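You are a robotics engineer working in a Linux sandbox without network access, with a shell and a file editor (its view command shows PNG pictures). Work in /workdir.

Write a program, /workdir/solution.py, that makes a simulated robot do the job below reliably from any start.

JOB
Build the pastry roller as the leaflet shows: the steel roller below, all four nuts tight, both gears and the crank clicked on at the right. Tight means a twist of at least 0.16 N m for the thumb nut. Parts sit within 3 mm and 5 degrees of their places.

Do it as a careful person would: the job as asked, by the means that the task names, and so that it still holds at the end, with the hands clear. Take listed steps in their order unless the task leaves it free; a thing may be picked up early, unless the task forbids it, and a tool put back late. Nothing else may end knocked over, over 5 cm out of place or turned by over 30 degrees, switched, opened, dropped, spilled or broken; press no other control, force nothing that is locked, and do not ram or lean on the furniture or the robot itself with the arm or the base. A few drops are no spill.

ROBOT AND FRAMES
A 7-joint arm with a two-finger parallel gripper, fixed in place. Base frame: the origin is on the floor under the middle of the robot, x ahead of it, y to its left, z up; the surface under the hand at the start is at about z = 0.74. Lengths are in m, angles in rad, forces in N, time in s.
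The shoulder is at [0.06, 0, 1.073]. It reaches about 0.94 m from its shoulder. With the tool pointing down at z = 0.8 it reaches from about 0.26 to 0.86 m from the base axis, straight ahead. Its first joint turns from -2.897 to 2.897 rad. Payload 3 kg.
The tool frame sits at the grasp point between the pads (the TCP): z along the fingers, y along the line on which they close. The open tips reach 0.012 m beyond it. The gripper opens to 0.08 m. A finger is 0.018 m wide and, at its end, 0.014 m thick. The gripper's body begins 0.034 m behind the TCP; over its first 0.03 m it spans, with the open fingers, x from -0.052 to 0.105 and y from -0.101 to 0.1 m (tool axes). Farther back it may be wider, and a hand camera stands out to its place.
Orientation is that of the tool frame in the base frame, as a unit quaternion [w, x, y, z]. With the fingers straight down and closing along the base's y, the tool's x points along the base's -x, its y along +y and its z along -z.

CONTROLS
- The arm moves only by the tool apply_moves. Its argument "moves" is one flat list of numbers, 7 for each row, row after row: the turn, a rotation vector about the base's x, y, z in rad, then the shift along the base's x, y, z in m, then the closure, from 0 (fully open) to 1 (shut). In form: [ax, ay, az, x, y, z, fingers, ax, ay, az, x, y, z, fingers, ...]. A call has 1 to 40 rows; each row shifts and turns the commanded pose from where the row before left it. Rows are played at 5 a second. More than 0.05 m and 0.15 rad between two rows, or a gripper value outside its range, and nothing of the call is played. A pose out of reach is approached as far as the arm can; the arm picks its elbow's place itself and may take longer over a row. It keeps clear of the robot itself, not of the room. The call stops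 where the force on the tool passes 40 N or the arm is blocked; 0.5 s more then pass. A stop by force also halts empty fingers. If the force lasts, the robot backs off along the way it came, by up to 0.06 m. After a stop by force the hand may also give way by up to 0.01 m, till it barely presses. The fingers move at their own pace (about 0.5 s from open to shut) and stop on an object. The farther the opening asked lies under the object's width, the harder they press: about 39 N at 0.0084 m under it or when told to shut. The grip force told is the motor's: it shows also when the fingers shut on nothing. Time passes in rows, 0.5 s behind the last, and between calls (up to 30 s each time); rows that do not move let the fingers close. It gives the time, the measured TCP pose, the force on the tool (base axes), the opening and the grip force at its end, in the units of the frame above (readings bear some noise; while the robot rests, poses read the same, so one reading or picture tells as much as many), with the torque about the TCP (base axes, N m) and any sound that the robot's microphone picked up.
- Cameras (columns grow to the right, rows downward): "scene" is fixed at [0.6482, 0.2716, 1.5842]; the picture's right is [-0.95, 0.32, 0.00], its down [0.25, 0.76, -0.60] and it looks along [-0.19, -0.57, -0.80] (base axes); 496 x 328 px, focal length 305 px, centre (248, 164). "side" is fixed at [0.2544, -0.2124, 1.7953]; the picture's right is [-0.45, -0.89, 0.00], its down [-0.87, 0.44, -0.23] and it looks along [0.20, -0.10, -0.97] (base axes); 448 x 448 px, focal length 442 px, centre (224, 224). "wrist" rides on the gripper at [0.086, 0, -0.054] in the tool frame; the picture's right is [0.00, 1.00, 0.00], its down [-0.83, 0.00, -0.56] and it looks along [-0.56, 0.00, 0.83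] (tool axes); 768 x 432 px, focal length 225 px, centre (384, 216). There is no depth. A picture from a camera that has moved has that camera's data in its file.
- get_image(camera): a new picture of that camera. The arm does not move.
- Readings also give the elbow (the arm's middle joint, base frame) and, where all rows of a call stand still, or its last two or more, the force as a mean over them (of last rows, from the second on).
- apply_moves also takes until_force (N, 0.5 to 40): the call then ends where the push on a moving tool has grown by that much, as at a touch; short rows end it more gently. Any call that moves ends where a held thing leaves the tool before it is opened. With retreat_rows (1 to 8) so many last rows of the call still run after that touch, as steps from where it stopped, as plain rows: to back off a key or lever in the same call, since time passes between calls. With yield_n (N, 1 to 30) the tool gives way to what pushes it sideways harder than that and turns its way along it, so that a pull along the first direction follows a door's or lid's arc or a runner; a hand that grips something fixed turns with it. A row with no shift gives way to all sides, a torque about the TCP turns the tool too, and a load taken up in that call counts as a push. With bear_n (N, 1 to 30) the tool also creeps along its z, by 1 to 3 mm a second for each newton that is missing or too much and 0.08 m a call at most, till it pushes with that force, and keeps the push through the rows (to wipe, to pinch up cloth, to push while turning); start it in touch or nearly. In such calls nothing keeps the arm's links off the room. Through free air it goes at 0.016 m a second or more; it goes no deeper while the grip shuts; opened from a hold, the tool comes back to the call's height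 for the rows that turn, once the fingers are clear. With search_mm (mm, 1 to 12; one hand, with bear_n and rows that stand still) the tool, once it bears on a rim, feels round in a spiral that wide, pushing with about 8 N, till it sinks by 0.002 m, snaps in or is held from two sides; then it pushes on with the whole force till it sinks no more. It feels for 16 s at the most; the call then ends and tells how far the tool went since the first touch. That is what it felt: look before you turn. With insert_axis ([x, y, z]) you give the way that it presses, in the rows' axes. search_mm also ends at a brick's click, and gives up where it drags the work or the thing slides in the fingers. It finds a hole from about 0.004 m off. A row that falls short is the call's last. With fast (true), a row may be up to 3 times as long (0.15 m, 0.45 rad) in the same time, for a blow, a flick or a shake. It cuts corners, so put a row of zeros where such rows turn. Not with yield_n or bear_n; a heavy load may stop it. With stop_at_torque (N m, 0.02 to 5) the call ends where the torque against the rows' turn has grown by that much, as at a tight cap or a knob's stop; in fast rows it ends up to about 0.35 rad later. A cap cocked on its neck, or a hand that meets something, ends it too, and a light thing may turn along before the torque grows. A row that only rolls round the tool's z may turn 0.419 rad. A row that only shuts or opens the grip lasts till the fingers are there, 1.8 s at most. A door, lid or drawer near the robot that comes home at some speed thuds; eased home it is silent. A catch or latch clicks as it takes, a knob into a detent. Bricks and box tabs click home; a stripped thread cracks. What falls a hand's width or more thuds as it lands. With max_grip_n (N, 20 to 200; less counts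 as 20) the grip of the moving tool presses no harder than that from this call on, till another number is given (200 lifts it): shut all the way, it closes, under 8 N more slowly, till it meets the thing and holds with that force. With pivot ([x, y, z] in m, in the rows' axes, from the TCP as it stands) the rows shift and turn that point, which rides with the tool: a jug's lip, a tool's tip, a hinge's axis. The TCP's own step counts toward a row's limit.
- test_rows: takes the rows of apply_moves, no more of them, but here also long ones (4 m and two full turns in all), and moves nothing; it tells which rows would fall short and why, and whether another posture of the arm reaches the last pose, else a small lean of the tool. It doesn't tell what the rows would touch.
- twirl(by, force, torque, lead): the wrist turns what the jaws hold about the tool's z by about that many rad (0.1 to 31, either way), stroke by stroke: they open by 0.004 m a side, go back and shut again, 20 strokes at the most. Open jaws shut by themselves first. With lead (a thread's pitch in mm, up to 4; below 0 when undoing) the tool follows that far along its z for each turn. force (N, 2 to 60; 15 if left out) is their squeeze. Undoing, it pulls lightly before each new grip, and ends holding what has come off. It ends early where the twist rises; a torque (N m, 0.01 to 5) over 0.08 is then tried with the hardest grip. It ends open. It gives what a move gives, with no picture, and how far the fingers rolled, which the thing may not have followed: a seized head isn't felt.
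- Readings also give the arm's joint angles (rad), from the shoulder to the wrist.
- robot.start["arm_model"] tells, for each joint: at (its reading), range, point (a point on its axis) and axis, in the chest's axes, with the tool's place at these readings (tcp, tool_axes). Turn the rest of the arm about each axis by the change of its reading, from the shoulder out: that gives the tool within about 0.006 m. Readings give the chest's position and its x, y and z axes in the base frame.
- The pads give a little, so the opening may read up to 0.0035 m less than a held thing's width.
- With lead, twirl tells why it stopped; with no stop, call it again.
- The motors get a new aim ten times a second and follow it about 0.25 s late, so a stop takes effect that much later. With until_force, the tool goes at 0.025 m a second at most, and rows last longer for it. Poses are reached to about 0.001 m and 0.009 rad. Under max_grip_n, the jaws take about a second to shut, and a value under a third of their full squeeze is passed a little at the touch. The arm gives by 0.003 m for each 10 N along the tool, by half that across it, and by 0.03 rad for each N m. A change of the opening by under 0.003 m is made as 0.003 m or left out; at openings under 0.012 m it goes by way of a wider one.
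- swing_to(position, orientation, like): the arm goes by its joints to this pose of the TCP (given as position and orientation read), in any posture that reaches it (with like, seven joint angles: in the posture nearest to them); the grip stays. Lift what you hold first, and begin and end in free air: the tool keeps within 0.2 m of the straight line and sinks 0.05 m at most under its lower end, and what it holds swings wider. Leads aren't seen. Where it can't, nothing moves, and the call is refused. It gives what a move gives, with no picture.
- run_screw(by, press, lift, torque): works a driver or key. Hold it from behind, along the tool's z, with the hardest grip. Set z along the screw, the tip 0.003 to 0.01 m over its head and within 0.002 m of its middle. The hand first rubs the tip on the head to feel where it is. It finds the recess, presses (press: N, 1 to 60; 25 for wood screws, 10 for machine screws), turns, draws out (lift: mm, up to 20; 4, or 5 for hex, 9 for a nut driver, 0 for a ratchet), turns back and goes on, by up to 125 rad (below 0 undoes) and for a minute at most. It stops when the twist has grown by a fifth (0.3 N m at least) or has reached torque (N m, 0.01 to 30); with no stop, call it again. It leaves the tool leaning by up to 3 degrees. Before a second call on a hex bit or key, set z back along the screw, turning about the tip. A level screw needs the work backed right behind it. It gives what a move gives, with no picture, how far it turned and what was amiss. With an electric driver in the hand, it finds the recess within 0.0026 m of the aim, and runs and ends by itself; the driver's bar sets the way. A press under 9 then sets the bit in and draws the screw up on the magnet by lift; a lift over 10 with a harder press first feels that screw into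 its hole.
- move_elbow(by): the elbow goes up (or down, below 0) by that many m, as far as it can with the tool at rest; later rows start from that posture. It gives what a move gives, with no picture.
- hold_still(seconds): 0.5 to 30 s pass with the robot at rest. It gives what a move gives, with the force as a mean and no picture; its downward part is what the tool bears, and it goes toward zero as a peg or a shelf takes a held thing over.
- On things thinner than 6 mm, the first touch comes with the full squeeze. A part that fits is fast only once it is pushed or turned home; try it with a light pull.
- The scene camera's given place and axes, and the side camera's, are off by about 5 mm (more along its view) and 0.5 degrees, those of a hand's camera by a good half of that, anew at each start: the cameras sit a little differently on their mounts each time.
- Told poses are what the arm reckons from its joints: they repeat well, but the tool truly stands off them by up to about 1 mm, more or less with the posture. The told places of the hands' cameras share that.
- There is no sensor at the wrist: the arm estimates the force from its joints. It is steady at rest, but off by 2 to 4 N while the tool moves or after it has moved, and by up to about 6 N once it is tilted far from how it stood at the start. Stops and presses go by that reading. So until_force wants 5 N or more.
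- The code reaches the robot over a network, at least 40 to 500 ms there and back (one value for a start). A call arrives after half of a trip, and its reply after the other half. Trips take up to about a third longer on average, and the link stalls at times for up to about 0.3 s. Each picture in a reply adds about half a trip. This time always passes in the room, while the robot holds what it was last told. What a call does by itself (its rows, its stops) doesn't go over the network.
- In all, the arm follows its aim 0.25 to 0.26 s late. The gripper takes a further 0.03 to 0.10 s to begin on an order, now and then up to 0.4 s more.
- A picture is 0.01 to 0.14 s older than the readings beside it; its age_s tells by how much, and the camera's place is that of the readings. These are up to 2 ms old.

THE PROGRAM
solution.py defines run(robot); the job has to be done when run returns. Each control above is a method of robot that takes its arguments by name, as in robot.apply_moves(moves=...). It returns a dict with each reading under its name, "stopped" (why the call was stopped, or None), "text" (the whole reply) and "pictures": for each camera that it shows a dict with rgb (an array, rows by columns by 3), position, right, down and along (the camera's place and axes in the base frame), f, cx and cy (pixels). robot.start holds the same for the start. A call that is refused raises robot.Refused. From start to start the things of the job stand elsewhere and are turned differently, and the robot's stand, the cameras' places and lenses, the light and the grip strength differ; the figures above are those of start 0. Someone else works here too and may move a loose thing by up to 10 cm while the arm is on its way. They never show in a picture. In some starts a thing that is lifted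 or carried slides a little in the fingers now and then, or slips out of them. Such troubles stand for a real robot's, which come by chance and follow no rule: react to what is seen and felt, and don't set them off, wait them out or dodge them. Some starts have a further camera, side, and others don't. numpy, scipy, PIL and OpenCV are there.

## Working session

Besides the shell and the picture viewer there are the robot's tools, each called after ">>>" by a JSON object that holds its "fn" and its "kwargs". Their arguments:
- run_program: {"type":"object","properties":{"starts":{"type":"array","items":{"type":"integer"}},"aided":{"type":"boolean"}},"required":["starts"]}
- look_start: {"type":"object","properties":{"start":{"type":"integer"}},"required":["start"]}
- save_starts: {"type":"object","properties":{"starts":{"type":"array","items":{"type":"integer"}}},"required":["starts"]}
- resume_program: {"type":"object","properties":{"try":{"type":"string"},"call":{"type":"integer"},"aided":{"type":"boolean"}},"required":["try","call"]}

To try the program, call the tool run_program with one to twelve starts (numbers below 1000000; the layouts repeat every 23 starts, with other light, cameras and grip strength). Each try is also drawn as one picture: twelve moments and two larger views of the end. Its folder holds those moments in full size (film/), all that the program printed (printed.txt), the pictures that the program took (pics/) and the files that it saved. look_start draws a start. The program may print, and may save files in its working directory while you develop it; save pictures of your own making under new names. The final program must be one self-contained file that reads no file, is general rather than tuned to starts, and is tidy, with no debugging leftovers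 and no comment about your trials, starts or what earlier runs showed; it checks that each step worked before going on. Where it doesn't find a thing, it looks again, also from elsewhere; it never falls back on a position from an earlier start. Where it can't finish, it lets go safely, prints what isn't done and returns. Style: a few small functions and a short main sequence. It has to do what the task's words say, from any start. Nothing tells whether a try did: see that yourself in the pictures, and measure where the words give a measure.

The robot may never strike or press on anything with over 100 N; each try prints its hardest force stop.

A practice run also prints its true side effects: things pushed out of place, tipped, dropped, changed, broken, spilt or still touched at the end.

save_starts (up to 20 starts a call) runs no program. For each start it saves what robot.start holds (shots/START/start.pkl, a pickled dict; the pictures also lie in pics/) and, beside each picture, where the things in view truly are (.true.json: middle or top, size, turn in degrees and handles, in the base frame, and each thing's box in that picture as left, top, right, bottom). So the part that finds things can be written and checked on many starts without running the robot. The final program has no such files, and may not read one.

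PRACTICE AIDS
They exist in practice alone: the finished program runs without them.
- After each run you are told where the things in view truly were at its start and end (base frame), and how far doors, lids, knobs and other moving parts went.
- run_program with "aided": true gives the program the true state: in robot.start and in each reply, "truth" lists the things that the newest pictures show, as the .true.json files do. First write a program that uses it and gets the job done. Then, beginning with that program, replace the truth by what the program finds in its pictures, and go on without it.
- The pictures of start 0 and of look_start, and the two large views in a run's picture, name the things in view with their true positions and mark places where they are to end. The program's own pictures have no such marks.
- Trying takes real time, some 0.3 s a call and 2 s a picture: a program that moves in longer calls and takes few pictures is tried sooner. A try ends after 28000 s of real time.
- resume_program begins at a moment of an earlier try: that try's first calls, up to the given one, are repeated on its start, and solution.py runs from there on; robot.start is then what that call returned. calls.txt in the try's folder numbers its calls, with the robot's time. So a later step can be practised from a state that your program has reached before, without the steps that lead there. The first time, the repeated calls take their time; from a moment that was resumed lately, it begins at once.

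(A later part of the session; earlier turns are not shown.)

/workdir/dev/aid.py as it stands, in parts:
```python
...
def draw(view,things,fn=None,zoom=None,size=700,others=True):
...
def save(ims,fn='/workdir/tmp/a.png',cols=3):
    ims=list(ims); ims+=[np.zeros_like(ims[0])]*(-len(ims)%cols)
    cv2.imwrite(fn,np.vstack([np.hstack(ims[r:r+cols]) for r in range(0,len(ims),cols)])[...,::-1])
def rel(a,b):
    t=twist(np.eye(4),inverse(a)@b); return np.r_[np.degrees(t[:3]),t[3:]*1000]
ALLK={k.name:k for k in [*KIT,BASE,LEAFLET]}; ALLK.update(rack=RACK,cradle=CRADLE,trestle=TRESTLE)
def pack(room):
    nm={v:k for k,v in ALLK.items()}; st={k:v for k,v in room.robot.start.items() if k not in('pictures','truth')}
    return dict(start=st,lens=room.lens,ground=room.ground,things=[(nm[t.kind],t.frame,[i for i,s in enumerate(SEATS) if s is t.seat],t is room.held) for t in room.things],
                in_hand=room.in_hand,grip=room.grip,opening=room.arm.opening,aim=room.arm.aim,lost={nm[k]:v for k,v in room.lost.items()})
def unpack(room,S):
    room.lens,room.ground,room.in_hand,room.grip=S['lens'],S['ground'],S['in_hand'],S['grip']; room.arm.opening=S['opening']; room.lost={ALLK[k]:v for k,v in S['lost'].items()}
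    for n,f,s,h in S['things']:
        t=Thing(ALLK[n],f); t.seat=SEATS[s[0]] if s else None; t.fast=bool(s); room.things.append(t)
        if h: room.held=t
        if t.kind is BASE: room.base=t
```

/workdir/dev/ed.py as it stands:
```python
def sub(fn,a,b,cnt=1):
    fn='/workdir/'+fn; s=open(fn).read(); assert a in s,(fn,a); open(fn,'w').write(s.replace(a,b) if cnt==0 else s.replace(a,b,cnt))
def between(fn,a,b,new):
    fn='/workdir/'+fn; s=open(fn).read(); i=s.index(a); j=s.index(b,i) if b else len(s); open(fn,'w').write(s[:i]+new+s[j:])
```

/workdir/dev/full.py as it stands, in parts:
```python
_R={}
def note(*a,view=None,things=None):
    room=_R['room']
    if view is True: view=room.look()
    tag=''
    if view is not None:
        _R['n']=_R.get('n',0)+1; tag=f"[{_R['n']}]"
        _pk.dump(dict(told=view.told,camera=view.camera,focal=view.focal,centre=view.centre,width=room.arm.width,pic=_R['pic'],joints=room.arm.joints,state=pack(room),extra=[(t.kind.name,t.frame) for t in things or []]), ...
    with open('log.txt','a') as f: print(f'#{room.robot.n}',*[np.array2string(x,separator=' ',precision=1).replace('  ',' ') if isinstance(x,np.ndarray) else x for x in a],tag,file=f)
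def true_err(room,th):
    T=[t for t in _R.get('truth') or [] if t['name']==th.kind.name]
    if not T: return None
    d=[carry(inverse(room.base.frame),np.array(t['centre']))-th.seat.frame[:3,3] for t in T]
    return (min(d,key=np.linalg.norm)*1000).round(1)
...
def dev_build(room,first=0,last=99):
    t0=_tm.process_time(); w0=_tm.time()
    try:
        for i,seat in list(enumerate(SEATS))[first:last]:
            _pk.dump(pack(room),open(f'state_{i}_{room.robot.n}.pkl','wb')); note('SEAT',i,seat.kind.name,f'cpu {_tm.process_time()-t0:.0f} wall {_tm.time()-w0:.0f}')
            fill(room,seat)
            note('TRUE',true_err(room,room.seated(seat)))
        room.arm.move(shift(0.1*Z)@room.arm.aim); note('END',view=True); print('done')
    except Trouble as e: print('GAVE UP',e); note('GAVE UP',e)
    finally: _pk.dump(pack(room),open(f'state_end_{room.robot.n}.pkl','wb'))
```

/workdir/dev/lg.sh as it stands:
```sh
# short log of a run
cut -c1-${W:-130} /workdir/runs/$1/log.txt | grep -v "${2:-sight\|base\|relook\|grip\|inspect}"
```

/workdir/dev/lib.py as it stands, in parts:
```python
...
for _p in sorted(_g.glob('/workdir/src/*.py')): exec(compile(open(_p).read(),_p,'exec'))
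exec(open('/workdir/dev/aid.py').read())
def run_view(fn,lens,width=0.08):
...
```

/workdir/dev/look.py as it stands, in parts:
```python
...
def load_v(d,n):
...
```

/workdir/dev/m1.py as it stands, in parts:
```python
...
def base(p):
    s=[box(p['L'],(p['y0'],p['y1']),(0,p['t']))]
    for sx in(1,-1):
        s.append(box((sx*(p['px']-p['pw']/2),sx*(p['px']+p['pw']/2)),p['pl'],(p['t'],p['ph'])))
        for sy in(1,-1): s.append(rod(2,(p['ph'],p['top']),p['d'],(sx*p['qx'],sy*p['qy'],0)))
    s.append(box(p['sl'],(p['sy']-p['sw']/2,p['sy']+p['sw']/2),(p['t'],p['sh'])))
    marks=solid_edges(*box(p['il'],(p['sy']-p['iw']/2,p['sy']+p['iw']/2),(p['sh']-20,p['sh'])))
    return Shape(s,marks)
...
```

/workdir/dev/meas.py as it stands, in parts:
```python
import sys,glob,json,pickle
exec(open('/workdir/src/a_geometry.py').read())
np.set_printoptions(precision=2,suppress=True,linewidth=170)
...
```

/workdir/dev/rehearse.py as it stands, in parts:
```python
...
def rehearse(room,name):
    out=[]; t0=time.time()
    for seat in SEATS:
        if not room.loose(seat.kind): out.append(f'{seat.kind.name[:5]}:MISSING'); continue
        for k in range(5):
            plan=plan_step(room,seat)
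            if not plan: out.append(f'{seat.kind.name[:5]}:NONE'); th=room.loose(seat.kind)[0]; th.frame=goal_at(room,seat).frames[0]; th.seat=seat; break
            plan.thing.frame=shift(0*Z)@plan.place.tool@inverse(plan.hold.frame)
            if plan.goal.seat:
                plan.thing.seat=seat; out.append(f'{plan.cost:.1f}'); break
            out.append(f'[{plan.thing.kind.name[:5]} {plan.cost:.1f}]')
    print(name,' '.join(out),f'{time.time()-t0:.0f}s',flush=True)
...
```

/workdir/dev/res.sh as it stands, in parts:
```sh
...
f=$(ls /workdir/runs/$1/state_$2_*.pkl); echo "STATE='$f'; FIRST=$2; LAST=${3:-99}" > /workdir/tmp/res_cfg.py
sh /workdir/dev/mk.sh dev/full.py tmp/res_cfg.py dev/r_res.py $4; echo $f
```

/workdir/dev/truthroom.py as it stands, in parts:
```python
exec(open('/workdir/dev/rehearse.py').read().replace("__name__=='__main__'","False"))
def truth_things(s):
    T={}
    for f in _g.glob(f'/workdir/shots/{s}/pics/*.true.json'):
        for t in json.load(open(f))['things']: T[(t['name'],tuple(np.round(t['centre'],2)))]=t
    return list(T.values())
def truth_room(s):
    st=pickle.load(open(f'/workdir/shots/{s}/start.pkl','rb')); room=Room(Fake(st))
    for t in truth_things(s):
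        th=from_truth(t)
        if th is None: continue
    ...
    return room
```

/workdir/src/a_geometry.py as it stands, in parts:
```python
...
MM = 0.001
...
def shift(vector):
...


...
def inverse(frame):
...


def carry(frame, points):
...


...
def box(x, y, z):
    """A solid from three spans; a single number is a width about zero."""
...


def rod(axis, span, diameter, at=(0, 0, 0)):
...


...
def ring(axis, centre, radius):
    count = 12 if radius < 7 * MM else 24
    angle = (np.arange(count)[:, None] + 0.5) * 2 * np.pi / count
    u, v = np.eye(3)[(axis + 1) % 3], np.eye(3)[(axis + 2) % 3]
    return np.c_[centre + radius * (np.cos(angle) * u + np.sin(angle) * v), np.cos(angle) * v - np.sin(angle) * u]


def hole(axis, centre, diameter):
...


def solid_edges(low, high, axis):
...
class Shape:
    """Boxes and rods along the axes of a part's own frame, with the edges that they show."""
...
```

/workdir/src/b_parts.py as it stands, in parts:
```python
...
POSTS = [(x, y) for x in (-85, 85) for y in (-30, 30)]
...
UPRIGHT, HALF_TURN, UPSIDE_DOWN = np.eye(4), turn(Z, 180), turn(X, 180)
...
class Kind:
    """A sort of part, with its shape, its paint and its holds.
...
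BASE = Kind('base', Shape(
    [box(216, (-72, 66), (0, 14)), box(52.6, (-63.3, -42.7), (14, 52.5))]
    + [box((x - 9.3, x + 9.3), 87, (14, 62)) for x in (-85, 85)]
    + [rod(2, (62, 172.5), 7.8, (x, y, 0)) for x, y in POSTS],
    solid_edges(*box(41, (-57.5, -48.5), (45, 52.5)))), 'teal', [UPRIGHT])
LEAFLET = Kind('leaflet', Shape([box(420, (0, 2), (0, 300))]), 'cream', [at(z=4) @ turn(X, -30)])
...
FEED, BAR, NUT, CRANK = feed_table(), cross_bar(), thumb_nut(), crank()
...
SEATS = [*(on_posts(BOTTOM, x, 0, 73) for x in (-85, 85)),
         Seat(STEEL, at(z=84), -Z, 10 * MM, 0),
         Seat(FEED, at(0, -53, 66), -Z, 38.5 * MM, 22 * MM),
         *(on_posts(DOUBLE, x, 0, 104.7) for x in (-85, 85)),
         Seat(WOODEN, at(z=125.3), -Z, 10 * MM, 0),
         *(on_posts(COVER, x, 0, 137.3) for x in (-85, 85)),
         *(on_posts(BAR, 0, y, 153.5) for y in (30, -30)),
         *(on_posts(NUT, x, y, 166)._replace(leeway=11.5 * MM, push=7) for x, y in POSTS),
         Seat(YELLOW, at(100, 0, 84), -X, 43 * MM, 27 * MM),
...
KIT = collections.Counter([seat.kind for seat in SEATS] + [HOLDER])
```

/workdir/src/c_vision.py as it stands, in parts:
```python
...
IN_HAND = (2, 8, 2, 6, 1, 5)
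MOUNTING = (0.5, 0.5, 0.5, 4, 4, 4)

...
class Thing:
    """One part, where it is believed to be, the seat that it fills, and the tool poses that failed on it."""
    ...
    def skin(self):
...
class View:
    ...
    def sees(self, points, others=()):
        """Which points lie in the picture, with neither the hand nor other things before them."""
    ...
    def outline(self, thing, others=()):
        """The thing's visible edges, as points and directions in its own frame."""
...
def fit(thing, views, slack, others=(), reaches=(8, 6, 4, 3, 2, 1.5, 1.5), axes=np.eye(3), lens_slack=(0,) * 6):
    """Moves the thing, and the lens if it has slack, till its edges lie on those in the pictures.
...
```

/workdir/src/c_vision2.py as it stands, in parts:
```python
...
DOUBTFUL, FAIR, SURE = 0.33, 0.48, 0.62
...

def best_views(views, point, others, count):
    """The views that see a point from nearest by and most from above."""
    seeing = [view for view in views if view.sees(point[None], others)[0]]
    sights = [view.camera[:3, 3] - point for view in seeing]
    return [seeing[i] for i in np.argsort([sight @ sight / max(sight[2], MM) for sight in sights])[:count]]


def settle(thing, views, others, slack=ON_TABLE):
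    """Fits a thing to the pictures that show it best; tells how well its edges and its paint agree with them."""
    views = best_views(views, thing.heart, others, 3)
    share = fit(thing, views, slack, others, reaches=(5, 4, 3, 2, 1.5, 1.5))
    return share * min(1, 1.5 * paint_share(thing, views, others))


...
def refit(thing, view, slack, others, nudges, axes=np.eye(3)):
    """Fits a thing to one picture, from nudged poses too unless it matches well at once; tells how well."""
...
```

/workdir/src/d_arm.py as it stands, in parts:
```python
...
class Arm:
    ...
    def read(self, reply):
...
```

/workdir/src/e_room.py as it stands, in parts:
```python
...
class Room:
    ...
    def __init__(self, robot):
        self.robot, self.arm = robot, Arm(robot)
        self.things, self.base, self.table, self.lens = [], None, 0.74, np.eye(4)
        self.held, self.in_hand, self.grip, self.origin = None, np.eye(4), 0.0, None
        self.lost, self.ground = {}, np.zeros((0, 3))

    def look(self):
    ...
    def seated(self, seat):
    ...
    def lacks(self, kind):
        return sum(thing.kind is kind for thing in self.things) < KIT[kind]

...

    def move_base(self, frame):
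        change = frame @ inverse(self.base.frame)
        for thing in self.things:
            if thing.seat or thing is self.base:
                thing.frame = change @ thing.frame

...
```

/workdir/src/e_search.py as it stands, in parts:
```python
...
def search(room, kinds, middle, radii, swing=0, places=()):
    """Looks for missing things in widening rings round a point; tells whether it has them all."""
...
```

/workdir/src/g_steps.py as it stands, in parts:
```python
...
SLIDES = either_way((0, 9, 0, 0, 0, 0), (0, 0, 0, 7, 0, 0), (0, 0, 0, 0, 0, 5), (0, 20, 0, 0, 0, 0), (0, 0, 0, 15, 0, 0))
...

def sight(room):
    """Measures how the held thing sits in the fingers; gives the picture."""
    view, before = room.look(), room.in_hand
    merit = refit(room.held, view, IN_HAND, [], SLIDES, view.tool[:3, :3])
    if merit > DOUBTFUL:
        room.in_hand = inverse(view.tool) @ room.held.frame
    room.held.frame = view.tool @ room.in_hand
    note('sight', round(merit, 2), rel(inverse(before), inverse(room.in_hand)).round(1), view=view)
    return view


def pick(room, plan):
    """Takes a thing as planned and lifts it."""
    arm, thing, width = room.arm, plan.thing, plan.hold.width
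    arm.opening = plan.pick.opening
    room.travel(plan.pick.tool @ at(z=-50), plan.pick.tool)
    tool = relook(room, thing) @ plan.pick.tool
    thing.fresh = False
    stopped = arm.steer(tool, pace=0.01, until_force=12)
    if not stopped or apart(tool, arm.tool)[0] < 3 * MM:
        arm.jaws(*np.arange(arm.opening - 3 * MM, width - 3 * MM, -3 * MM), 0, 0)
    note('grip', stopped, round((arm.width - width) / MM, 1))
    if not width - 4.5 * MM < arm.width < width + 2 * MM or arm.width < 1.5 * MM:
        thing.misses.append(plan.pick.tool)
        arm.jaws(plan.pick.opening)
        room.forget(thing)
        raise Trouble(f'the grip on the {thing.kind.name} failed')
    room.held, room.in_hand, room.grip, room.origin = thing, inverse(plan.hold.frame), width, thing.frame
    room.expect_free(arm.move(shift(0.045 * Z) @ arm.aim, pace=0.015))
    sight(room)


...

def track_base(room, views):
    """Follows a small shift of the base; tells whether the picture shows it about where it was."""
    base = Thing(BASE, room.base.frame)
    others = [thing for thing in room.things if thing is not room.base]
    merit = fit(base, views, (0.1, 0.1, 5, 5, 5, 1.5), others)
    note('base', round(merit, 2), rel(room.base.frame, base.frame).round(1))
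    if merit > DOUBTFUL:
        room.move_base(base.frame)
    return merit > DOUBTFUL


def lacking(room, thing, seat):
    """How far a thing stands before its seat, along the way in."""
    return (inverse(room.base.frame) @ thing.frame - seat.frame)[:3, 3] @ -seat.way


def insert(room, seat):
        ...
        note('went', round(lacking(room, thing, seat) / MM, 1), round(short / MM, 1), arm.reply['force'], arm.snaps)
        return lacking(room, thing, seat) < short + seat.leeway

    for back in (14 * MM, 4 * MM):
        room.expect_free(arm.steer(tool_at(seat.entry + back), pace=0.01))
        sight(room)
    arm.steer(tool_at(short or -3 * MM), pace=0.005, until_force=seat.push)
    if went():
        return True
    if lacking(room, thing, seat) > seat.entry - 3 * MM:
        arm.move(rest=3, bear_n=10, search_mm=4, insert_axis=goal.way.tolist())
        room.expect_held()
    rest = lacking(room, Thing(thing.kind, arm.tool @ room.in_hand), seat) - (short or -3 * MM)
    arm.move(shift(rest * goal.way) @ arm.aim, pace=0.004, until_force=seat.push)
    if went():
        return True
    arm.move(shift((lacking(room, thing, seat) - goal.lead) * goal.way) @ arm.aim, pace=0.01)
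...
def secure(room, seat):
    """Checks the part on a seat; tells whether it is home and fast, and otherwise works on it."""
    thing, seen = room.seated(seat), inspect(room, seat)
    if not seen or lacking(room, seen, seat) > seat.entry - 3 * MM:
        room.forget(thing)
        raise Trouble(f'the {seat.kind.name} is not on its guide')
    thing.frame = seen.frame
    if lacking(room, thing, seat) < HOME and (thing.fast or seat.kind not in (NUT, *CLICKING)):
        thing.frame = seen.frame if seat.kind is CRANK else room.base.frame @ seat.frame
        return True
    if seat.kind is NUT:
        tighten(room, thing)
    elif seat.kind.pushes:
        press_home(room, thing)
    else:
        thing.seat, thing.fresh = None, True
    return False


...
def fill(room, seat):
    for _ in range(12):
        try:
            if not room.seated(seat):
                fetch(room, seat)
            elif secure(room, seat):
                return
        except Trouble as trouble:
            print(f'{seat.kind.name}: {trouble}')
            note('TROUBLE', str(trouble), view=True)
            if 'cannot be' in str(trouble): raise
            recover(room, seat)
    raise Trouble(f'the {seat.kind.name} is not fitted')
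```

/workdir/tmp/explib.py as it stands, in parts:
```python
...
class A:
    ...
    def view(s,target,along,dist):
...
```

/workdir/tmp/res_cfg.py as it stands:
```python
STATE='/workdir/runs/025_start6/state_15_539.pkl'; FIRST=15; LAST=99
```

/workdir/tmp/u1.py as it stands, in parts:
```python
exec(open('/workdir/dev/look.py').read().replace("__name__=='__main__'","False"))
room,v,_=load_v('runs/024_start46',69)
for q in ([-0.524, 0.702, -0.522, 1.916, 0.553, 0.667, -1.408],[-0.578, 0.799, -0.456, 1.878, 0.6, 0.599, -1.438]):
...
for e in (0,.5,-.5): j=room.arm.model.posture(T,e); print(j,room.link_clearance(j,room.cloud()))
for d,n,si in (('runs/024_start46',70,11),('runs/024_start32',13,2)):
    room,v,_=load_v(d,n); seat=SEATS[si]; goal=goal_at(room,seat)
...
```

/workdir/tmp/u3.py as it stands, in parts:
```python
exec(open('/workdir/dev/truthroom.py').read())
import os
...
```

View /workdir/tmp/a.png

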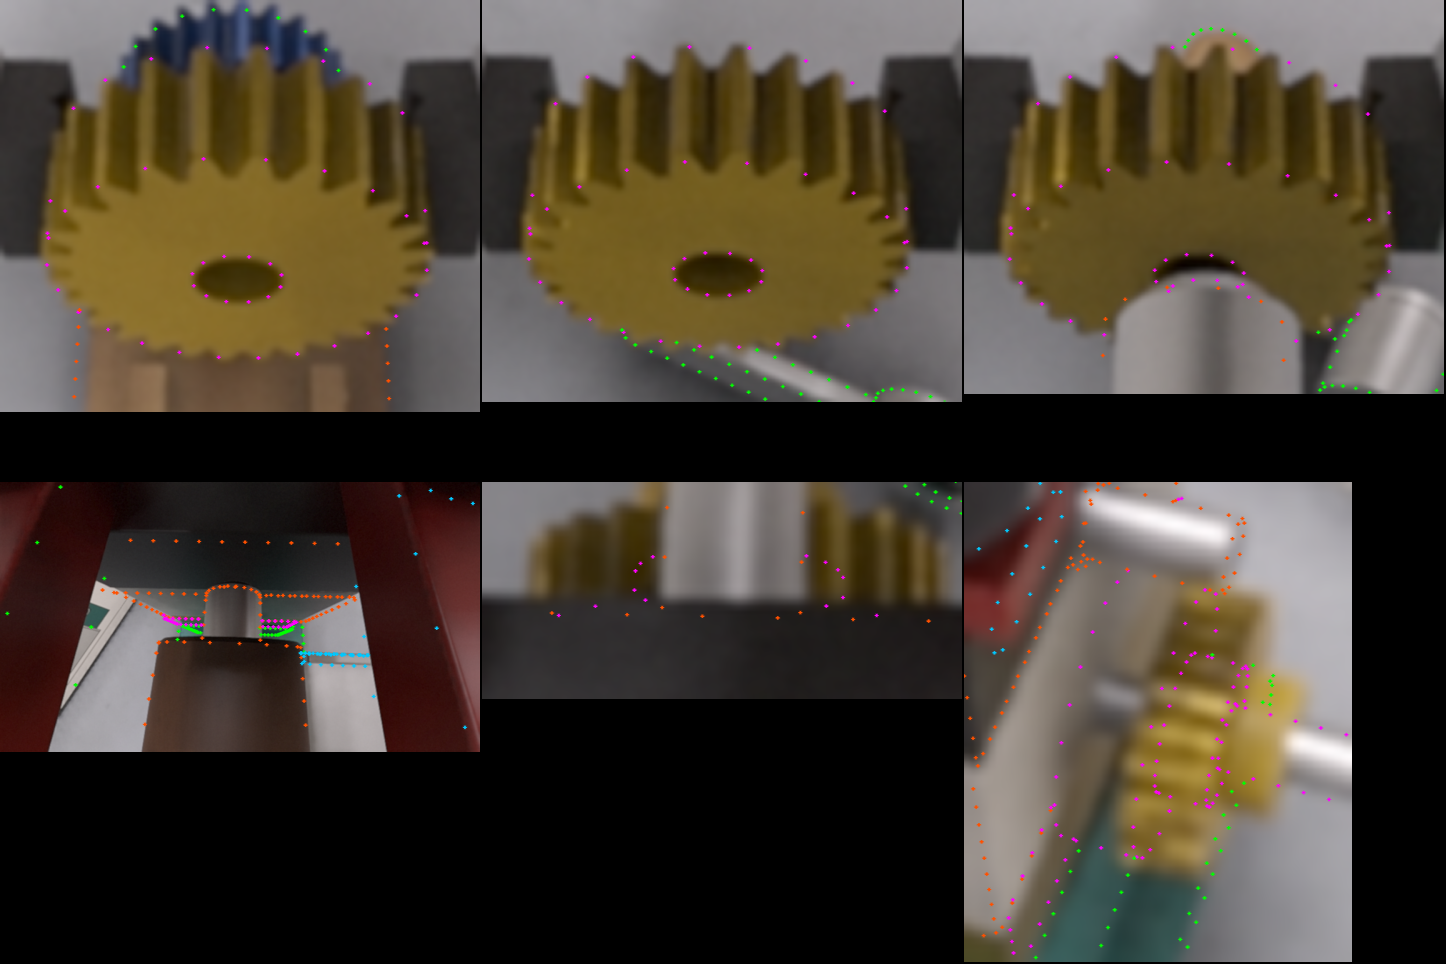

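```bash
cd /workdir; python3 - <<'E'
exec(open('/workdir/dev/ed.py').read())
p='src/c_vision2.py'
between(p,"def best_views(","def settle(",'''def best_views(views, thing, others, count):
    """The views that see a thing from nearest by and most from above."""
    corners = carry(thing.frame, thing.kind.shape.corners[::len(thing.kind.shape.solids)])
    seeing = [view for view in views if view.sees(0.7 * corners + 0.3 * thing.heart, others).sum() > 2]
    sights = [view.camera[:3, 3] - thing.heart for view in seeing]
    return [seeing[i] for i in np.argsort([sight @ sight / max(sight[2], MM) for sight in sights])[:count]]


''')
sub(p,"best_views(views, thing.heart, others, 3)","best_views(views, thing, others, 3)")
sub('src/a_geometry.py',"count = 12 if radius < 7 * MM else 24","count = 16 if radius < 7 * MM else 24 if radius < 15 * MM else 40")
E
cat > tmp/u4.py <<'E'
exec(open('/workdir/dev/look.py').read().replace("__name__=='__main__'","False"))
exec(open('/workdir/dev/truthroom.py').read().split('\n',1)[1])
import re
def assembly(room):
    parts=[(BASE.shape,np.zeros(3))]+[(t.kind.shape,t.seat.frame[:3,3]) for t in room.things if t.seat and t.kind is not CRANK]
    sh=Shape([(lo+o,hi+o,ax) for s,o in parts for lo,hi,ax in s.solids]); sh.edges=np.vstack([s.edges+np.r_[o,0,0,0] for s,o in parts])
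    return Kind('assembly',sh,'teal',[UPRIGHT])
res={}
for d,L in (('runs/025_start6',6),('runs/024_start46',0),('runs/024_start32',9),('runs/026_start6',6)):
    TB=truth_room(L).base.frame; si=0; prev=None; B0=None
    for l in open(d+'/log.txt'):
        if 'SEAT' in l: si=int(l.split()[2])
        m=re.search(r'sight.*\[(\d+)\]$',l)
        if m: prev=m[1]
        if re.match(r'#\d+ base',l) and prev:
            room,v,_=load_v(d,prev); prev=None; seat=SEATS[si]
            if B0 is None: B0=room.base.frame.copy(); 
            room.move_base(B0); P=(seat.frame[:3,3]-seat.way*seat.entry); out=[]
            err=lambda F:(carry(inverse(TB),carry(F,P))-P)*1000
            allo=[t for t in room.things if t is not room.base]; loose=[t for t in allo if not t.seat]; A=assembly(room)
            for name,kind,sl,o in (('old',BASE,(0.1,0.1,5,5,5,1.5),allo),('tight',BASE,(0.05,0.05,0.15,2,2,0.7),allo),('asm',A,(0.05,0.05,0.15,2,2,0.7),loose),('asm2',A,(0.1,0.1,3,4,4,1.5),loose)):
                b=Thing(kind,B0); mm=fit(b,[v],sl,o); e=err(b.frame); res.setdefault((d,name),[]).append(np.r_[e,mm])
            res.setdefault((d,'none'),[]).append(np.r_[err(B0),0])
for k,v in res.items(): v=np.array(v); print(k[0][5:],k[1].ljust(6),len(v),'mean',v.mean(0),'std',v.std(0))
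for n in ('old','tight','asm','asm2'): print(n,np.array(res[('runs/025_start6',n)])[-4:,:3].round(1).tolist())
E
OMP_NUM_THREADS=1 python3 tmp/u4.py
```

```text
025_start6 old    16 mean [0.17 0.51 0.49 0.7 ] std [0.77 0.87 0.53 0.07]
025_start6 tight  16 mean [0.07 0.54 0.63 0.69] std [0.65 0.48 0.23 0.08]
025_start6 asm    16 mean [0.2  0.7  0.9  0.64] std [0.44 0.57 0.42 0.07]
025_start6 asm2   16 mean [0.17 0.7  0.91 0.65] std [0.49 0.63 0.52 0.07]
025_start6 none   16 mean [-0.01  0.43  0.77  0.  ] std [0.05 0.17 0.08 0.  ]
024_start46 old    11 mean [-0.34 -1.17  0.72  0.78] std [0.18 0.3  0.44 0.05]
024_start46 tight  11 mean [-0.31 -1.25  0.88  0.78] std [0.16 0.15 0.21 0.04]
024_start46 asm    11 mean [-0.15 -0.91  1.42  0.7 ] std [0.33 0.3  0.37 0.08]
024_start46 asm2   11 mean [-0.12 -0.87  1.51  0.72] std [0.36 0.32 0.52 0.07]
024_start46 none   11 mean [-0.42 -1.18  1.    0.  ] std [0.05 0.15 0.13 0.  ]
024_start32 old    8 mean [-0.71 -0.77  0.4   0.79] std [0.34 0.4  0.23 0.06]
024_start32 tight  8 mean [-0.7  -0.73  0.57  0.79] std [0.37 0.37 0.24 0.07]
024_start32 asm    8 mean [-0.67 -0.93  1.12  0.74] std [0.33 0.38 0.25 0.08]
024_start32 asm2   8 mean [-0.67 -0.97  1.    0.75] std [0.3  0.4  0.3  0.08]
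024_start32 none   8 mean [-0.6  -0.82  1.02  0.  ] std [0.2  0.25 0.27 0.  ]
026_start6 old    2 mean [-0.48 -0.07  0.44  0.63] std [0.4  0.37 0.9  0.18]
026_start6 tight  2 mean [-0.12 -0.5  -0.29  0.64] std [0.07 0.06 0.12 0.15]
026_start6 asm    2 mean [-0.   -0.36  0.42  0.48] std [0.14 0.03 0.08 0.09]
026_start6 asm2   2 mean [ 0.06 -0.44  0.57  0.5 ] std [0.08 0.04 0.44 0.11]
026_start6 none   2 mean [-1.67  0.1  -0.08  0.  ] std [0. 0. 0. 0.]
old [[0.8, 1.2, 0.4], [-0.1, 1.0, 0.9], [-1.5, 0.8, -0.2], [-1.6, -0.0, 0.2]]
tight [[0.7, 1.1, 0.5], [-0.2, 1.1, 0.8], [-1.4, 0.7, 0.4], [-1.5, -0.1, 0.8]]
asm [[0.8, 1.3, 0.9], [-0.7, 0.7, -0.1], [-0.5, 0.3, 0.8], [-0.3, -0.2, 1.1]]
asm2 [[0.8, 1.4, 0.9], [-1.0, 0.4, -0.4], [-0.4, 0.4, 0.8], [-0.4, -0.3, 1.2]]
```

```bash
cd /workdir; cat > tmp/u5.py <<'E'
exec(open('/workdir/tmp/u4.py').read().split('res={}')[0])
ims=[]
for d,L in (('runs/025_start6',6),('runs/024_start46',0),('runs/026_start6',6)):
    si=0; prev=None
    for l in open(d+'/log.txt'):
        if 'SEAT' in l: si=int(l.split()[2])
        m=re.search(r'sight.*\[(\d+)\]$',l)
        if m: prev=m[1]
        if re.match(r'#\d+ base',l) and prev:
            seat=SEATS[si]; out=f'{d[5:]} {si:2d} '
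            for k in (0,1,2):
                room,v,_=load_v(d,int(prev)+k); A=assembly(room)
                if k==0: B0=room.base.frame
                loose=[t for t in room.things if not t.seat and t is not room.base]
                sh=Shape(A.shape.solids); ghost=Thing(seat.kind,shift(-seat.entry*seat.way)@seat.frame)
                near=cdist(A.shape.edges[:,:3],ghost.skin).min(1)<0.014
                full=sh.contours
                def contours(eye,full=full):
                    e=full(eye); return e[cdist(e[:,:3],ghost.skin[::2]).min(1)<0.016]
                sh.edges=A.shape.edges; sh.contours=contours
                b=Thing(Kind('g',sh,'teal',[UPRIGHT]),B0); n=len(v.outline(b,loose)); mm=fit(b,[v],(0,0,0,1,1,0.4),loose,(4,3,2,1.5,1.5)); out+=f' | n{n:3d} {mm:.2f} {rel(B0,b.frame)[3:].round(1)}'
                if k==0 and si>=11 and len(ims)<6: ims.append(draw(v,[b,room.held],zoom=[0],size=400))
            print(out); prev=None
save(ims)
E
OMP_NUM_THREADS=1 python3 tmp/u5.py
```

```text
025_start6  0  | n 22 0.54 [-0.  -0.2 -0. ] | n  8 0.00 [0. 0. 0.] | n  0 0.00 [0. 0. 0.]
025_start6  1  | n 22 0.36 [ 0.   0.  -0.1] | n 16 0.62 [-0.   0.2 -0.2] | n 16 0.79 [ 0.3  0.1 -0.1]
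025_start6  1  | n 16 0.40 [ 0.2  0.1 -0.1] | n 16 0.56 [-0.4  0.3 -0.2] | n 16 0.53 [-0.2  0.   0. ]
025_start6  2  | n 10 0.00 [0. 0. 0.] | n 12 0.42 [-0.4  0.  -0. ] | n 16 0.41 [-0.4 -0.  -0. ]
025_start6  3  | n 29 0.77 [ 0.4 -0.1  0. ] | n 21 0.61 [0.4 0.2 0. ] | n 17 0.61 [ 0.4 -0.1  0. ]
025_start6  4  | n 18 0.55 [-0.1 -0.1 -0. ] | n  8 0.00 [0. 0. 0.] | n  0 0.00 [0. 0. 0.]
025_start6  5  | n 21 0.65 [ 0.  -0.4 -0. ] | n  2 0.00 [0. 0. 0.] | n  0 0.00 [0. 0. 0.]
025_start6  6  | n 18 0.45 [-0.2 -0.1  0. ] | n 20 0.56 [-0.2 -0.   0. ] | n 22 0.55 [-0.3  0.   0. ]
025_start6  7  | n 22 0.67 [0.1 0.3 0. ] | n 10 0.00 [0. 0. 0.] | n  0 0.00 [0. 0. 0.]
025_start6  8  | n 24 0.42 [-0.   0.5  0.1] | n 22 0.59 [-0.1 -0.5 -0.1] | n  5 0.00 [0. 0. 0.]
025_start6  9  | n  0 0.00 [0. 0. 0.] | n  0 0.00 [0. 0. 0.] | n  0 0.00 [0. 0. 0.]
025_start6 10  | n  0 0.00 [0. 0. 0.] | n  0 0.00 [0. 0. 0.] | n  0 0.00 [0. 0. 0.]
025_start6 11  | n 26 0.59 [0.1 0.3 0. ] | n 26 0.62 [0.3 0.4 0.1] | n 10 0.00 [0. 0. 0.]
025_start6 12  | n 26 0.40 [ 0.1 -0.3 -0. ] | n 26 0.31 [-0.2 -0.3  0. ] | n 16 0.47 [-0.3 -0.2  0.1]
025_start6 13  | n 26 0.48 [ 0.1 -0.7  0. ] | n 26 0.48 [ 0.3 -0.9 -0. ] | n 11 0.00 [0. 0. 0.]
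025_start6 14  | n 26 0.60 [ 0.2 -1.  -0. ] | n 26 0.54 [ 0.3 -1.  -0. ] | n  8 0.00 [0. 0. 0.]
024_start46  0  | n 22 0.79 [-0.3 -0.1 -0. ] | n  8 0.00 [0. 0. 0.] | n  0 0.00 [0. 0. 0.]
024_start46  1  | n 14 0.62 [-0.   0.1  0. ] | n  0 0.00 [0. 0. 0.] | n  0 0.00 [0. 0. 0.]
024_start46  2  | n 10 0.00 [0. 0. 0.] | n 10 0.00 [0. 0. 0.] | n 14 0.50 [ 0.4 -0.  -0.1]
024_start46  3  | n 29 0.65 [-0.  0. -0.] | n 23 0.57 [ 0.  -0.1  0. ] | n 19 0.49 [0.1 0.  0. ]
024_start46  4  | n  2 0.00 [0. 0. 0.] | n  0 0.00 [0. 0. 0.] | n  0 0.00 [0. 0. 0.]
024_start46  5  | n 22 0.44 [-0.3  0.1  0. ] | n 14 0.59 [-0.2  0.1  0. ] | n  2 0.00 [0. 0. 0.]
024_start46  6  | n 18 0.56 [0.7 0.3 0. ] | n 18 0.46 [ 0.7 -0.3 -0. ] | n 22 0.45 [ 0.7 -0.4 -0. ]
024_start46  7  | n 22 0.70 [-0.2 -0.1 -0. ] | n  8 0.00 [0. 0. 0.] | n  0 0.00 [0. 0. 0.]
024_start46  8  | n 22 0.60 [-0.3 -0.   0. ] | n  8 0.00 [0. 0. 0.] | n  0 0.00 [0. 0. 0.]
024_start46  9  | n  0 0.00 [0. 0. 0.] | n  0 0.00 [0. 0. 0.] | n  0 0.00 [0. 0. 0.]
024_start46 10  | n  0 0.00 [0. 0. 0.] | n  0 0.00 [0. 0. 0.] | n  0 0.00 [0. 0. 0.]
026_start6 15  | n 18 0.83 [ 0.3 -0.4  0. ] | n 18 0.88 [ 0.4 -0.3  0. ] | n 10 0.00 [0. 0. 0.]
026_start6 15  | n  0 0.00 [0. 0. 0.] | n 12 0.77 [-0.2  0.1 -0. ] | n 24 0.48 [-0.2  0.2  0. ]
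```

View /workdir/tmp/a.png

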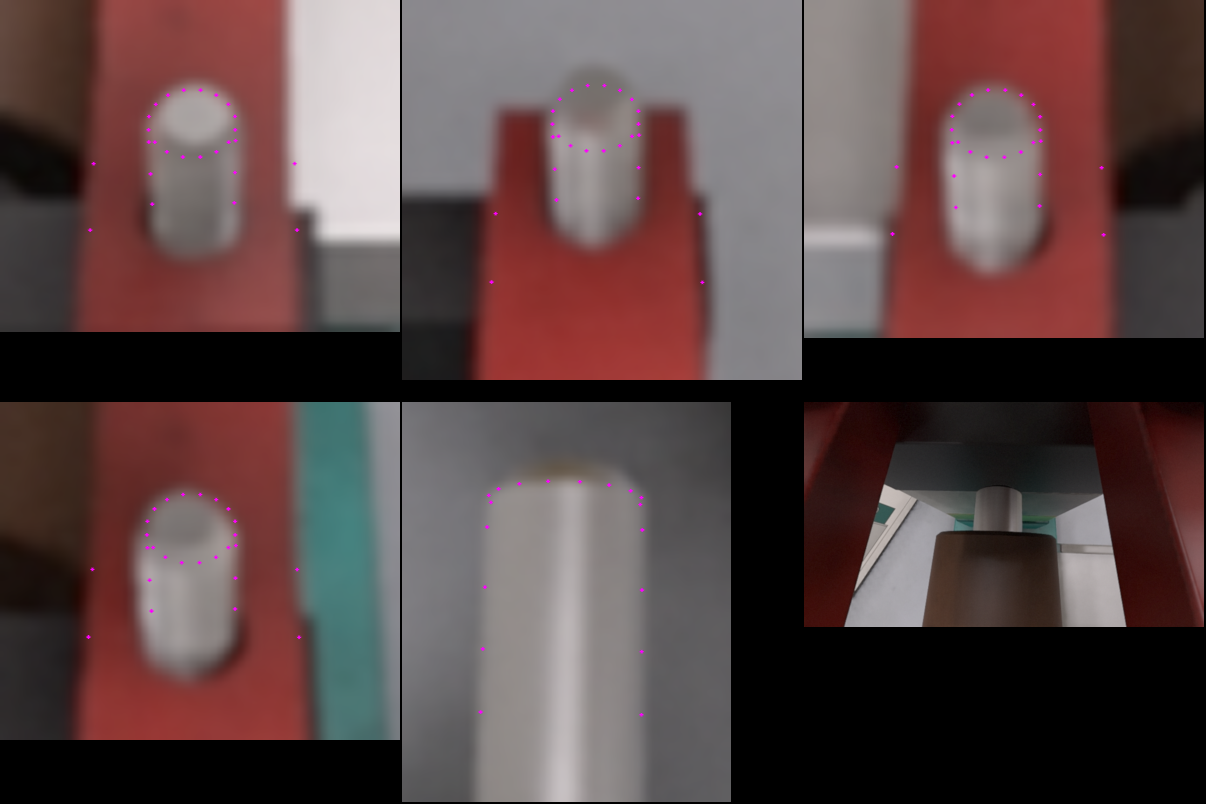

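```bash
cd /workdir; python3 - <<'E'
exec(open('/workdir/dev/ed.py').read())
p='src/b_parts.py'
sub(p,"""    + [rod(2, (62, 172.5), 7.8, (x, y, 0)) for x, y in POSTS],
    solid_edges(*box(41, (-57.5, -48.5), (45, 52.5)))), 'teal', [UPRIGHT])""","""    + [rod(2, (62, 172.5), 8, (x, y, 0)) for x, y in POSTS],
    solid_edges(*box(41, (-57.5, -48.5), (45, 52.5))) + [hole(2, (x, y, 173.4), 6.2) for x, y in POSTS]),
    'teal', [UPRIGHT])""")
sub(p,"leeway=11.5 * MM, push=7","leeway=11.5 * MM, push=10")
open('/workdir/'+p,'a').write('''

def with_part(assembly, seat):
    """The base as it looks with one more part in its place."""
    offset, part = seat.frame[:3, 3], seat.kind.shape
    shape = Shape(assembly.shape.solids + [(low + offset, high + offset, axis) for low, high, axis in part.solids])
    shape.edges = np.vstack([assembly.shape.edges, part.edges + np.r_[offset, 0, 0, 0]])
    return Kind(assembly.name, shape, assembly.paint, assembly.rests)
''')
p='src/e_room.py'
sub(p,"self.lost, self.ground = {}, np.zeros((0, 3))","self.lost, self.built, self.ground = {}, [], np.zeros((0, 3))")
sub(p,"return sum(thing.kind is kind for thing in self.things) < KIT[kind]","return sum(entry.kind is kind for entry in self.things + self.built) < KIT[kind]")
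sub(p,"    def move_base(",'''    def merge(self, thing):
        """Counts a part that is home as a piece of the base from now on."""
        self.things.remove(thing)
        self.built.append(thing.seat)
        self.base.kind = with_part(self.base.kind, thing.seat)

    def move_base(''')
p='src/c_vision.py'
sub(p,"MOUNTING =","STEADY = (0.4, 0.7, 0.4, 0.7, 0.3, 0.5)\nMOUNTING =")
p='src/g_steps.py'
between(p,"def sight(room):","def pick(",'''def sight(room):
    """Measures how the held thing sits in the fingers, believing in a slide only on good grounds; gives the picture."""
    view, thing, before = room.look(), room.held, room.in_hand
    slid, others, axes = Thing(thing.kind, thing.frame), room.others(), view.tool[:3, :3]
    merit = fit(thing, [view], STEADY, others, (4, 3, 2, 1.5, 1.5), axes)
    other = refit(slid, view, IN_HAND, others, SLIDES, axes)
    if other > max(merit + 0.06, DOUBTFUL):
        thing.frame = slid.frame
    room.in_hand = inverse(view.tool) @ thing.frame
    note('sight', round(merit, 2), round(other, 2), rel(inverse(before), inverse(room.in_hand)).round(1), view=view)
    return view


''')
between(p,"def track_base(","def lacking(",'''def track_base(room, views):
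    """Follows the base through small shifts; tells whether the pictures show it about where it was."""
    others = [thing for thing in room.things if thing is not room.base]
    steady, shifted = Thing(room.base.kind, room.base.frame), Thing(room.base.kind, room.base.frame)
    merit = fit(steady, views, (0.05, 0.05, 0.2, 1.5, 1.5, 0.5), others, (4, 3, 2, 1.5, 1.5))
    other = fit(shifted, views, (0.1, 0.1, 5, 5, 5, 0.5), others, (16, 12, 8, 6, 4, 3, 2, 1.5, 1.5))
    note('base', round(merit, 2), round(other, 2), rel(room.base.frame, steady.frame).round(1)[2:], rel(room.base.frame, shifted.frame).round(1)[2:])
    if max(merit, other) > DOUBTFUL:
        room.move_base(shifted.frame if other > merit + 0.05 else steady.frame)
    return max(merit, other) > DOUBTFUL


''')
sub(p,"        thing.frame = seen.frame if seat.kind is CRANK else room.base.frame @ seat.frame\n        return True","        return True")
sub(p,"""            elif secure(room, seat):
                return""","""            elif secure(room, seat):
                return room.merge(room.seated(seat))""")
p='dev/aid.py'
between(p,"def pack(room):",None,'''def pack(room):
    nm={v:k for k,v in ALLK.items()}; st={k:v for k,v in room.robot.start.items() if k not in('pictures','truth')}
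    idx=lambda seat:[i for i,s in enumerate(SEATS) if s is seat]
    return dict(start=st,lens=room.lens,ground=room.ground,things=[(nm.get(t.kind,'base'),t.frame,idx(t.seat),t is room.held) for t in room.things],built=[idx(s)[0] for s in room.built],
                in_hand=room.in_hand,grip=room.grip,opening=room.arm.opening,aim=room.arm.aim,origin=room.origin,lost={nm[k]:v for k,v in room.lost.items()})
def unpack(room,S):
    room.lens,room.ground,room.in_hand,room.grip,room.origin=S['lens'],S['ground'],S['in_hand'],S['grip'],S.get('origin'); room.arm.opening=S['opening']; room.lost={ALLK[k]:v for k,v in S['lost'].items()}
    for n,f,s,h in S['things']:
        t=Thing(ALLK[n],f); t.seat=SEATS[s[0]] if s else None; room.things.append(t)
        if h: room.held=t
        if t.kind is BASE: room.base=t
    if 'built' not in S:
        for t in [t for t in room.things if t.seat]: room.merge(t)
    for i in S.get('built',[]): room.built.append(SEATS[i]); room.base.kind=with_part(room.base.kind,SEATS[i])
''')
sub('dev/full.py',"def true_err(room,th):\n    T=[t for t in _R.get('truth') or [] if t['name']==th.kind.name]","def true_err(room,seat):\n    T=[t for t in _R.get('truth') or [] if t['name']==seat.kind.name]")
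sub('dev/full.py',"-th.seat.frame","-seat.frame"); sub('dev/full.py',"room.seated(seat))","seat)")
sub('dev/rehearse.py',"plan.thing.seat=seat; out","plan.thing.seat=seat; room.merge(plan.thing); out")
sub('dev/rehearse.py',"th.seat=seat; break","th.seat=seat; room.merge(th); break")
E
sh dev/res.sh 025_start6 15
```

```text
/workdir/runs/025_start6/state_15_539.pkl
```

>>> {"fn": "resume_program", "kwargs": {"try": "025_start6", "call": 539, "aided": true}}

```text
start 6: the program ran to its end; ended at 1745 s after 234 calls; force stops 0; side effects: none; picture: runs/027_start6/film.png
truly, at the start (base frame, m): roller base middle [0.628, -0.2, 0.826], turned -74.0 degrees; bottom bearing middle [0.798, 0.172, 0.751], turned -21.0 degrees; bottom bearing middle [0.617, 0.033, 0.751], turned -85.0 degrees; double bearing middle [0.592, 0.108, 0.761], turned -13.0 degrees; double bearing middle [0.715, 0.131, 0.761], turned 87.0 degrees; bearing cover middle [0.633, -0.026, 0.752], turned 65.0 degrees; bearing cover middle [0.52, 0.038, 0.752], turned 19.0 degrees; steel roller middle [0.408, -0.179, 0.768], turned 178.0 degrees; wooden roller middle [0.48, -0.17, 0.768], turned 178.0 degrees; feed table middle [0.473, 0.231, 0.792], turned 156.0 degrees; cross bar middle [0.386, 0.053, 0.756], turned -84.0 degrees; cross bar middle [0.438, 0.058, 0.756], turned -84.0 degrees; yellow gear middle [0.484, -0.476, 0.768], turned -178.0 degrees; blue gear middle [0.487, -0.528, 0.768], turned -178.0 degrees; thumb nut middle [0.417, -0.341, 0.748], turned 61.0 degrees; thumb nut middle [0.398, -0.438, 0.748], turned 94.0 degrees
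truly, at the end (base frame, m): roller base middle [0.627, -0.2, 0.826], turned -74.0 degrees; bottom bearing middle [0.653, -0.281, 0.813], turned -74.0 degrees; bottom bearing middle [0.607, -0.116, 0.813], turned -74.0 degrees; double bearing middle [0.653, -0.281, 0.845], turned -74.0 degrees; double bearing middle [0.607, -0.116, 0.845], turned 106.0 degrees; bearing cover middle [0.653, -0.281, 0.877], turned 106.0 degrees; bearing cover middle [0.607, -0.116, 0.877], turned -74.0 degrees; steel roller middle [0.635, -0.217, 0.824], turned -164.0 degrees; wooden roller middle [0.632, -0.206, 0.865], turned -165.0 degrees; feed table middle [0.58, -0.213, 0.806], turned -74.0 degrees; cross bar middle [0.601, -0.207, 0.893], turned 105.0 degrees; cross bar middle [0.659, -0.191, 0.893], turned -74.0 degrees; yellow gear middle [0.658, -0.298, 0.824], turned -164.0 degrees; blue gear middle [0.658, -0.298, 0.865], turned -165.0 degrees; thumb nut middle [0.624, -0.289, 0.907], turned 174.0 degrees; thumb nut middle [0.682, -0.273, 0.907], turned -87.0 degrees
yellow gear: the yellow gear does not go on
crank: the crank is not as it was
crank: the crank is not on its guide
crank: the crank cannot be gripped
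GAVE UP the crank cannot be gripped
```

```bash
cd /workdir; cut -c1-120 runs/027_start6/log.txt | head -70
```

```text
#0 SEAT 15 yellow gear cpu 0 wall 0 
#0 plan yellow gear True 4.2 [ -0. -160.  -0.  10.  0.  3.] 
#4 relook 0.66 [-0. -0. -0.4 0.1 0.1 0. ] 
#6 grip None -1.3 
#8 sight 0.44 0.52 [ 0.  2.4 -0.1 -3.6 -0.2 4.6] [1]
#12 sight 0.51 0.54 [ 0.  0.1 -0. -0.  0.  0. ] [2]
#12 base 0.6 0.6 [ 0.  1.3 -0.5 0.4] [ 0.  1.4 -0.5 0.4] 
#14 sight 0.49 0.48 [ 0.  0. -0. -0.1 0.  0. ] [3]
#16 sight 0.44 0.45 [ 0.  0.1 -0. -0.  0.  0.1] [4]
#18 sight 0.32 0.42 [ 0.1 -0.9 -0.2 -0.4 0.1 0.3] [5]
#18 went 39.7 9.0 [-0.8, 0.8, -0.9] 0 
#20 sight 0.4 0.42 [ 0. -0.1 -0.  0.1 0.  0.1] [6]
#20 went 39.5 9.0 [-0.2, 1.5, -1.3] 0 
#25 sight 0.37 0.52 [-0. -3.8 0.2 0.1 -0.1 -0.6] [7]
#25 base 0.55 0.6 [-0.3 -0.2 -0.4 0.2] [-0.5 -0.2 -0.1 0.4] 
#27 sight 0.5 0.5 [-0. -0.1 0. -0. -0.1 -0. ] [8]
#29 sight 0.38 0.4 [-0.  0.1 0.  0. -0.1 -0. ] [9]
#31 sight 0.37 0.45 [-0. -0.6 0.1 0.  0.1 0.2] [10]
#31 went 39.6 9.0 [-0.4, 0.7, -1.0] 0 
#33 sight 0.42 0.48 [-0.1 3.5 0.3 -0.4 0.1 1.7] [11]
#33 went 39.4 9.0 [-1.8, -0.7, -2.3] 0 
#38 sight 0.4 0.48 [-0.1 -5.6 0.4 0.5 -0.2 -2.1] [12]
#38 base 0.62 0.61 [-0.1 0.  0.2 0. ] [-0.1 0.  0.3 0. ] 
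#40 sight 0.48 0.5 [ 0.  0. -0.  0. -0. -0.1] [13]
#42 sight 0.38 0.48 [ 0.2 4. -0.4 -0.5 0.3 1.6] [14]
#44 sight 0.37 0.49 [-0. -5.6 0.  2.1 0.1 -2.7] [15]
#44 went 40.7 9.0 [-1.0, 1.1, -1.5] 0 
#47 sight 0.0 0.0 [ 0. -0. -0. 0. -0. 0.] [16]
#47 went 29.6 9.0 [0.8, 1.7, -1.9] 0 
#49 TROUBLE the yellow gear does not go on [17]
#53 sight 0.39 0.57 [-0.  3.4 0.1 -1.2 -0.2 1.6] [18]
#56 plan yellow gear True 4.2 [ -0. -160.  -0.  10.  0.  3.] 
#60 relook 0.52 [ 0. -0.  0.7 1. -0.1 -0. ] 
#62 grip None -1.6 
#64 sight 0.42 0.61 [-0. -0.6 0.1 -2.4 -0.1 1.9] [19]
#68 sight 0.51 0.58 [ 0.  3. -0. -0.8 -0.1 1.2] [20]
#68 base 0.59 0.62 [-0.1 0.3 -0.2 -0. ] [-0.1 0.3 -0.1 -0. ] 
#70 sight 0.49 0.56 [ 0.1 -1.6 -0.4 0.5 0.1 -0.8] [21]
#72 sight 0.51 0.55 [-0. -0.1 0. -0.  0.  0. ] [22]
#74 sight 0.38 0.4 [-0. -0.2 0.  0.2 0.  0.2] [23]
#74 went 40.7 9.0 [-1.5, 1.6, -0.6] 0 
#77 sight 0.0 0.0 [ 0. 0. -0. -0. -0. 0.] [24]
#77 went 7.9 9.0 [-2.4, 2.4, -1.0] 0 
#80 inspect 0.47 [ 0. -0.2 -0.2 8.4 0.1 0.1] [25]
#92 base 0.55 0.55 [0.2 0.3 0.6 1.5] [0.2 0.3 0.6 1.5] 
#92 again 0.65 [ 0.  0.6 0.2 8.9 -1.3 -0.7] [26]
#97 pressed 0.7 False [1.8, -3.8, -1.7] 1 [27]
#99 inspect 0.0 [ 0. 0. -0. 0. 0. 0.] [28]
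#111 base 0.55 0.55 [-0. -0.3 -0.  0. ] [-0. -0.3 -0.  0. ] 
#111 again 0.81 [ 0.  0.1 0.2 -0.4 -0.5 -0.6] [29]
#111 TRUE [ 2.7 -0.6 -2. ] 
#111 SEAT 16 blue gear cpu 51 wall 168 
#111 plan blue gear True 1.4 [ -0. -160.  -0.  10.  0.  3.] 
#115 relook 0.67 [-0. -0. -0.1 0.1 0.5 0. ] 
#117 grip None -1.6 
#119 sight 0.4 0.52 [-0.1 0.7 0.2 2.2 -0.2 -1.3] [30]
#123 sight 0.44 0.48 [ 0.  0.1 -0. -0. -0. -0. ] [31]
#123 base 0.39 0.38 [ 0.  0.1 -0.4 -0.3] [ 0. -0. -0.5 -0.2] 
#125 sight 0.29 0.43 [ 0. -1.1 -0.1 -4.5 0.1 3.9] [32]
#127 sight 0.37 0.38 [-0. 0. 0. -0. -0. 0.] [33]
#129 sight 0.48 0.45 [-0. -0. 0. 0. 0. -0.] [34]
#129 went -1.7 0.0 [-1.2, -3.1, 2.4] 2 
#132 inspect 0.54 [-0.  0.8 0. -0.7 -0.6 -0. ] [35]
#144 base 0.58 0.58 [-0.1 0.1 0.4 0. ] [-0.1 0.1 0.4 0. ] 
#144 again 0.68 [ 0.  0.2 0.2 -0.3 -0.6 0.1] [36]
#144 TRUE [ 2.5 -0.6 -2. ] 
#144 SEAT 17 crank cpu 53 wall 192 
#144 plan crank True 2.3 [ 89. -12. -12. 38.  3. -60.] 
#148 relook 0.45 [-0. -0.5 -0. -0.5 -0.1 -0.5] 
#149 TROUBLE the crank is not as it was [37]
```

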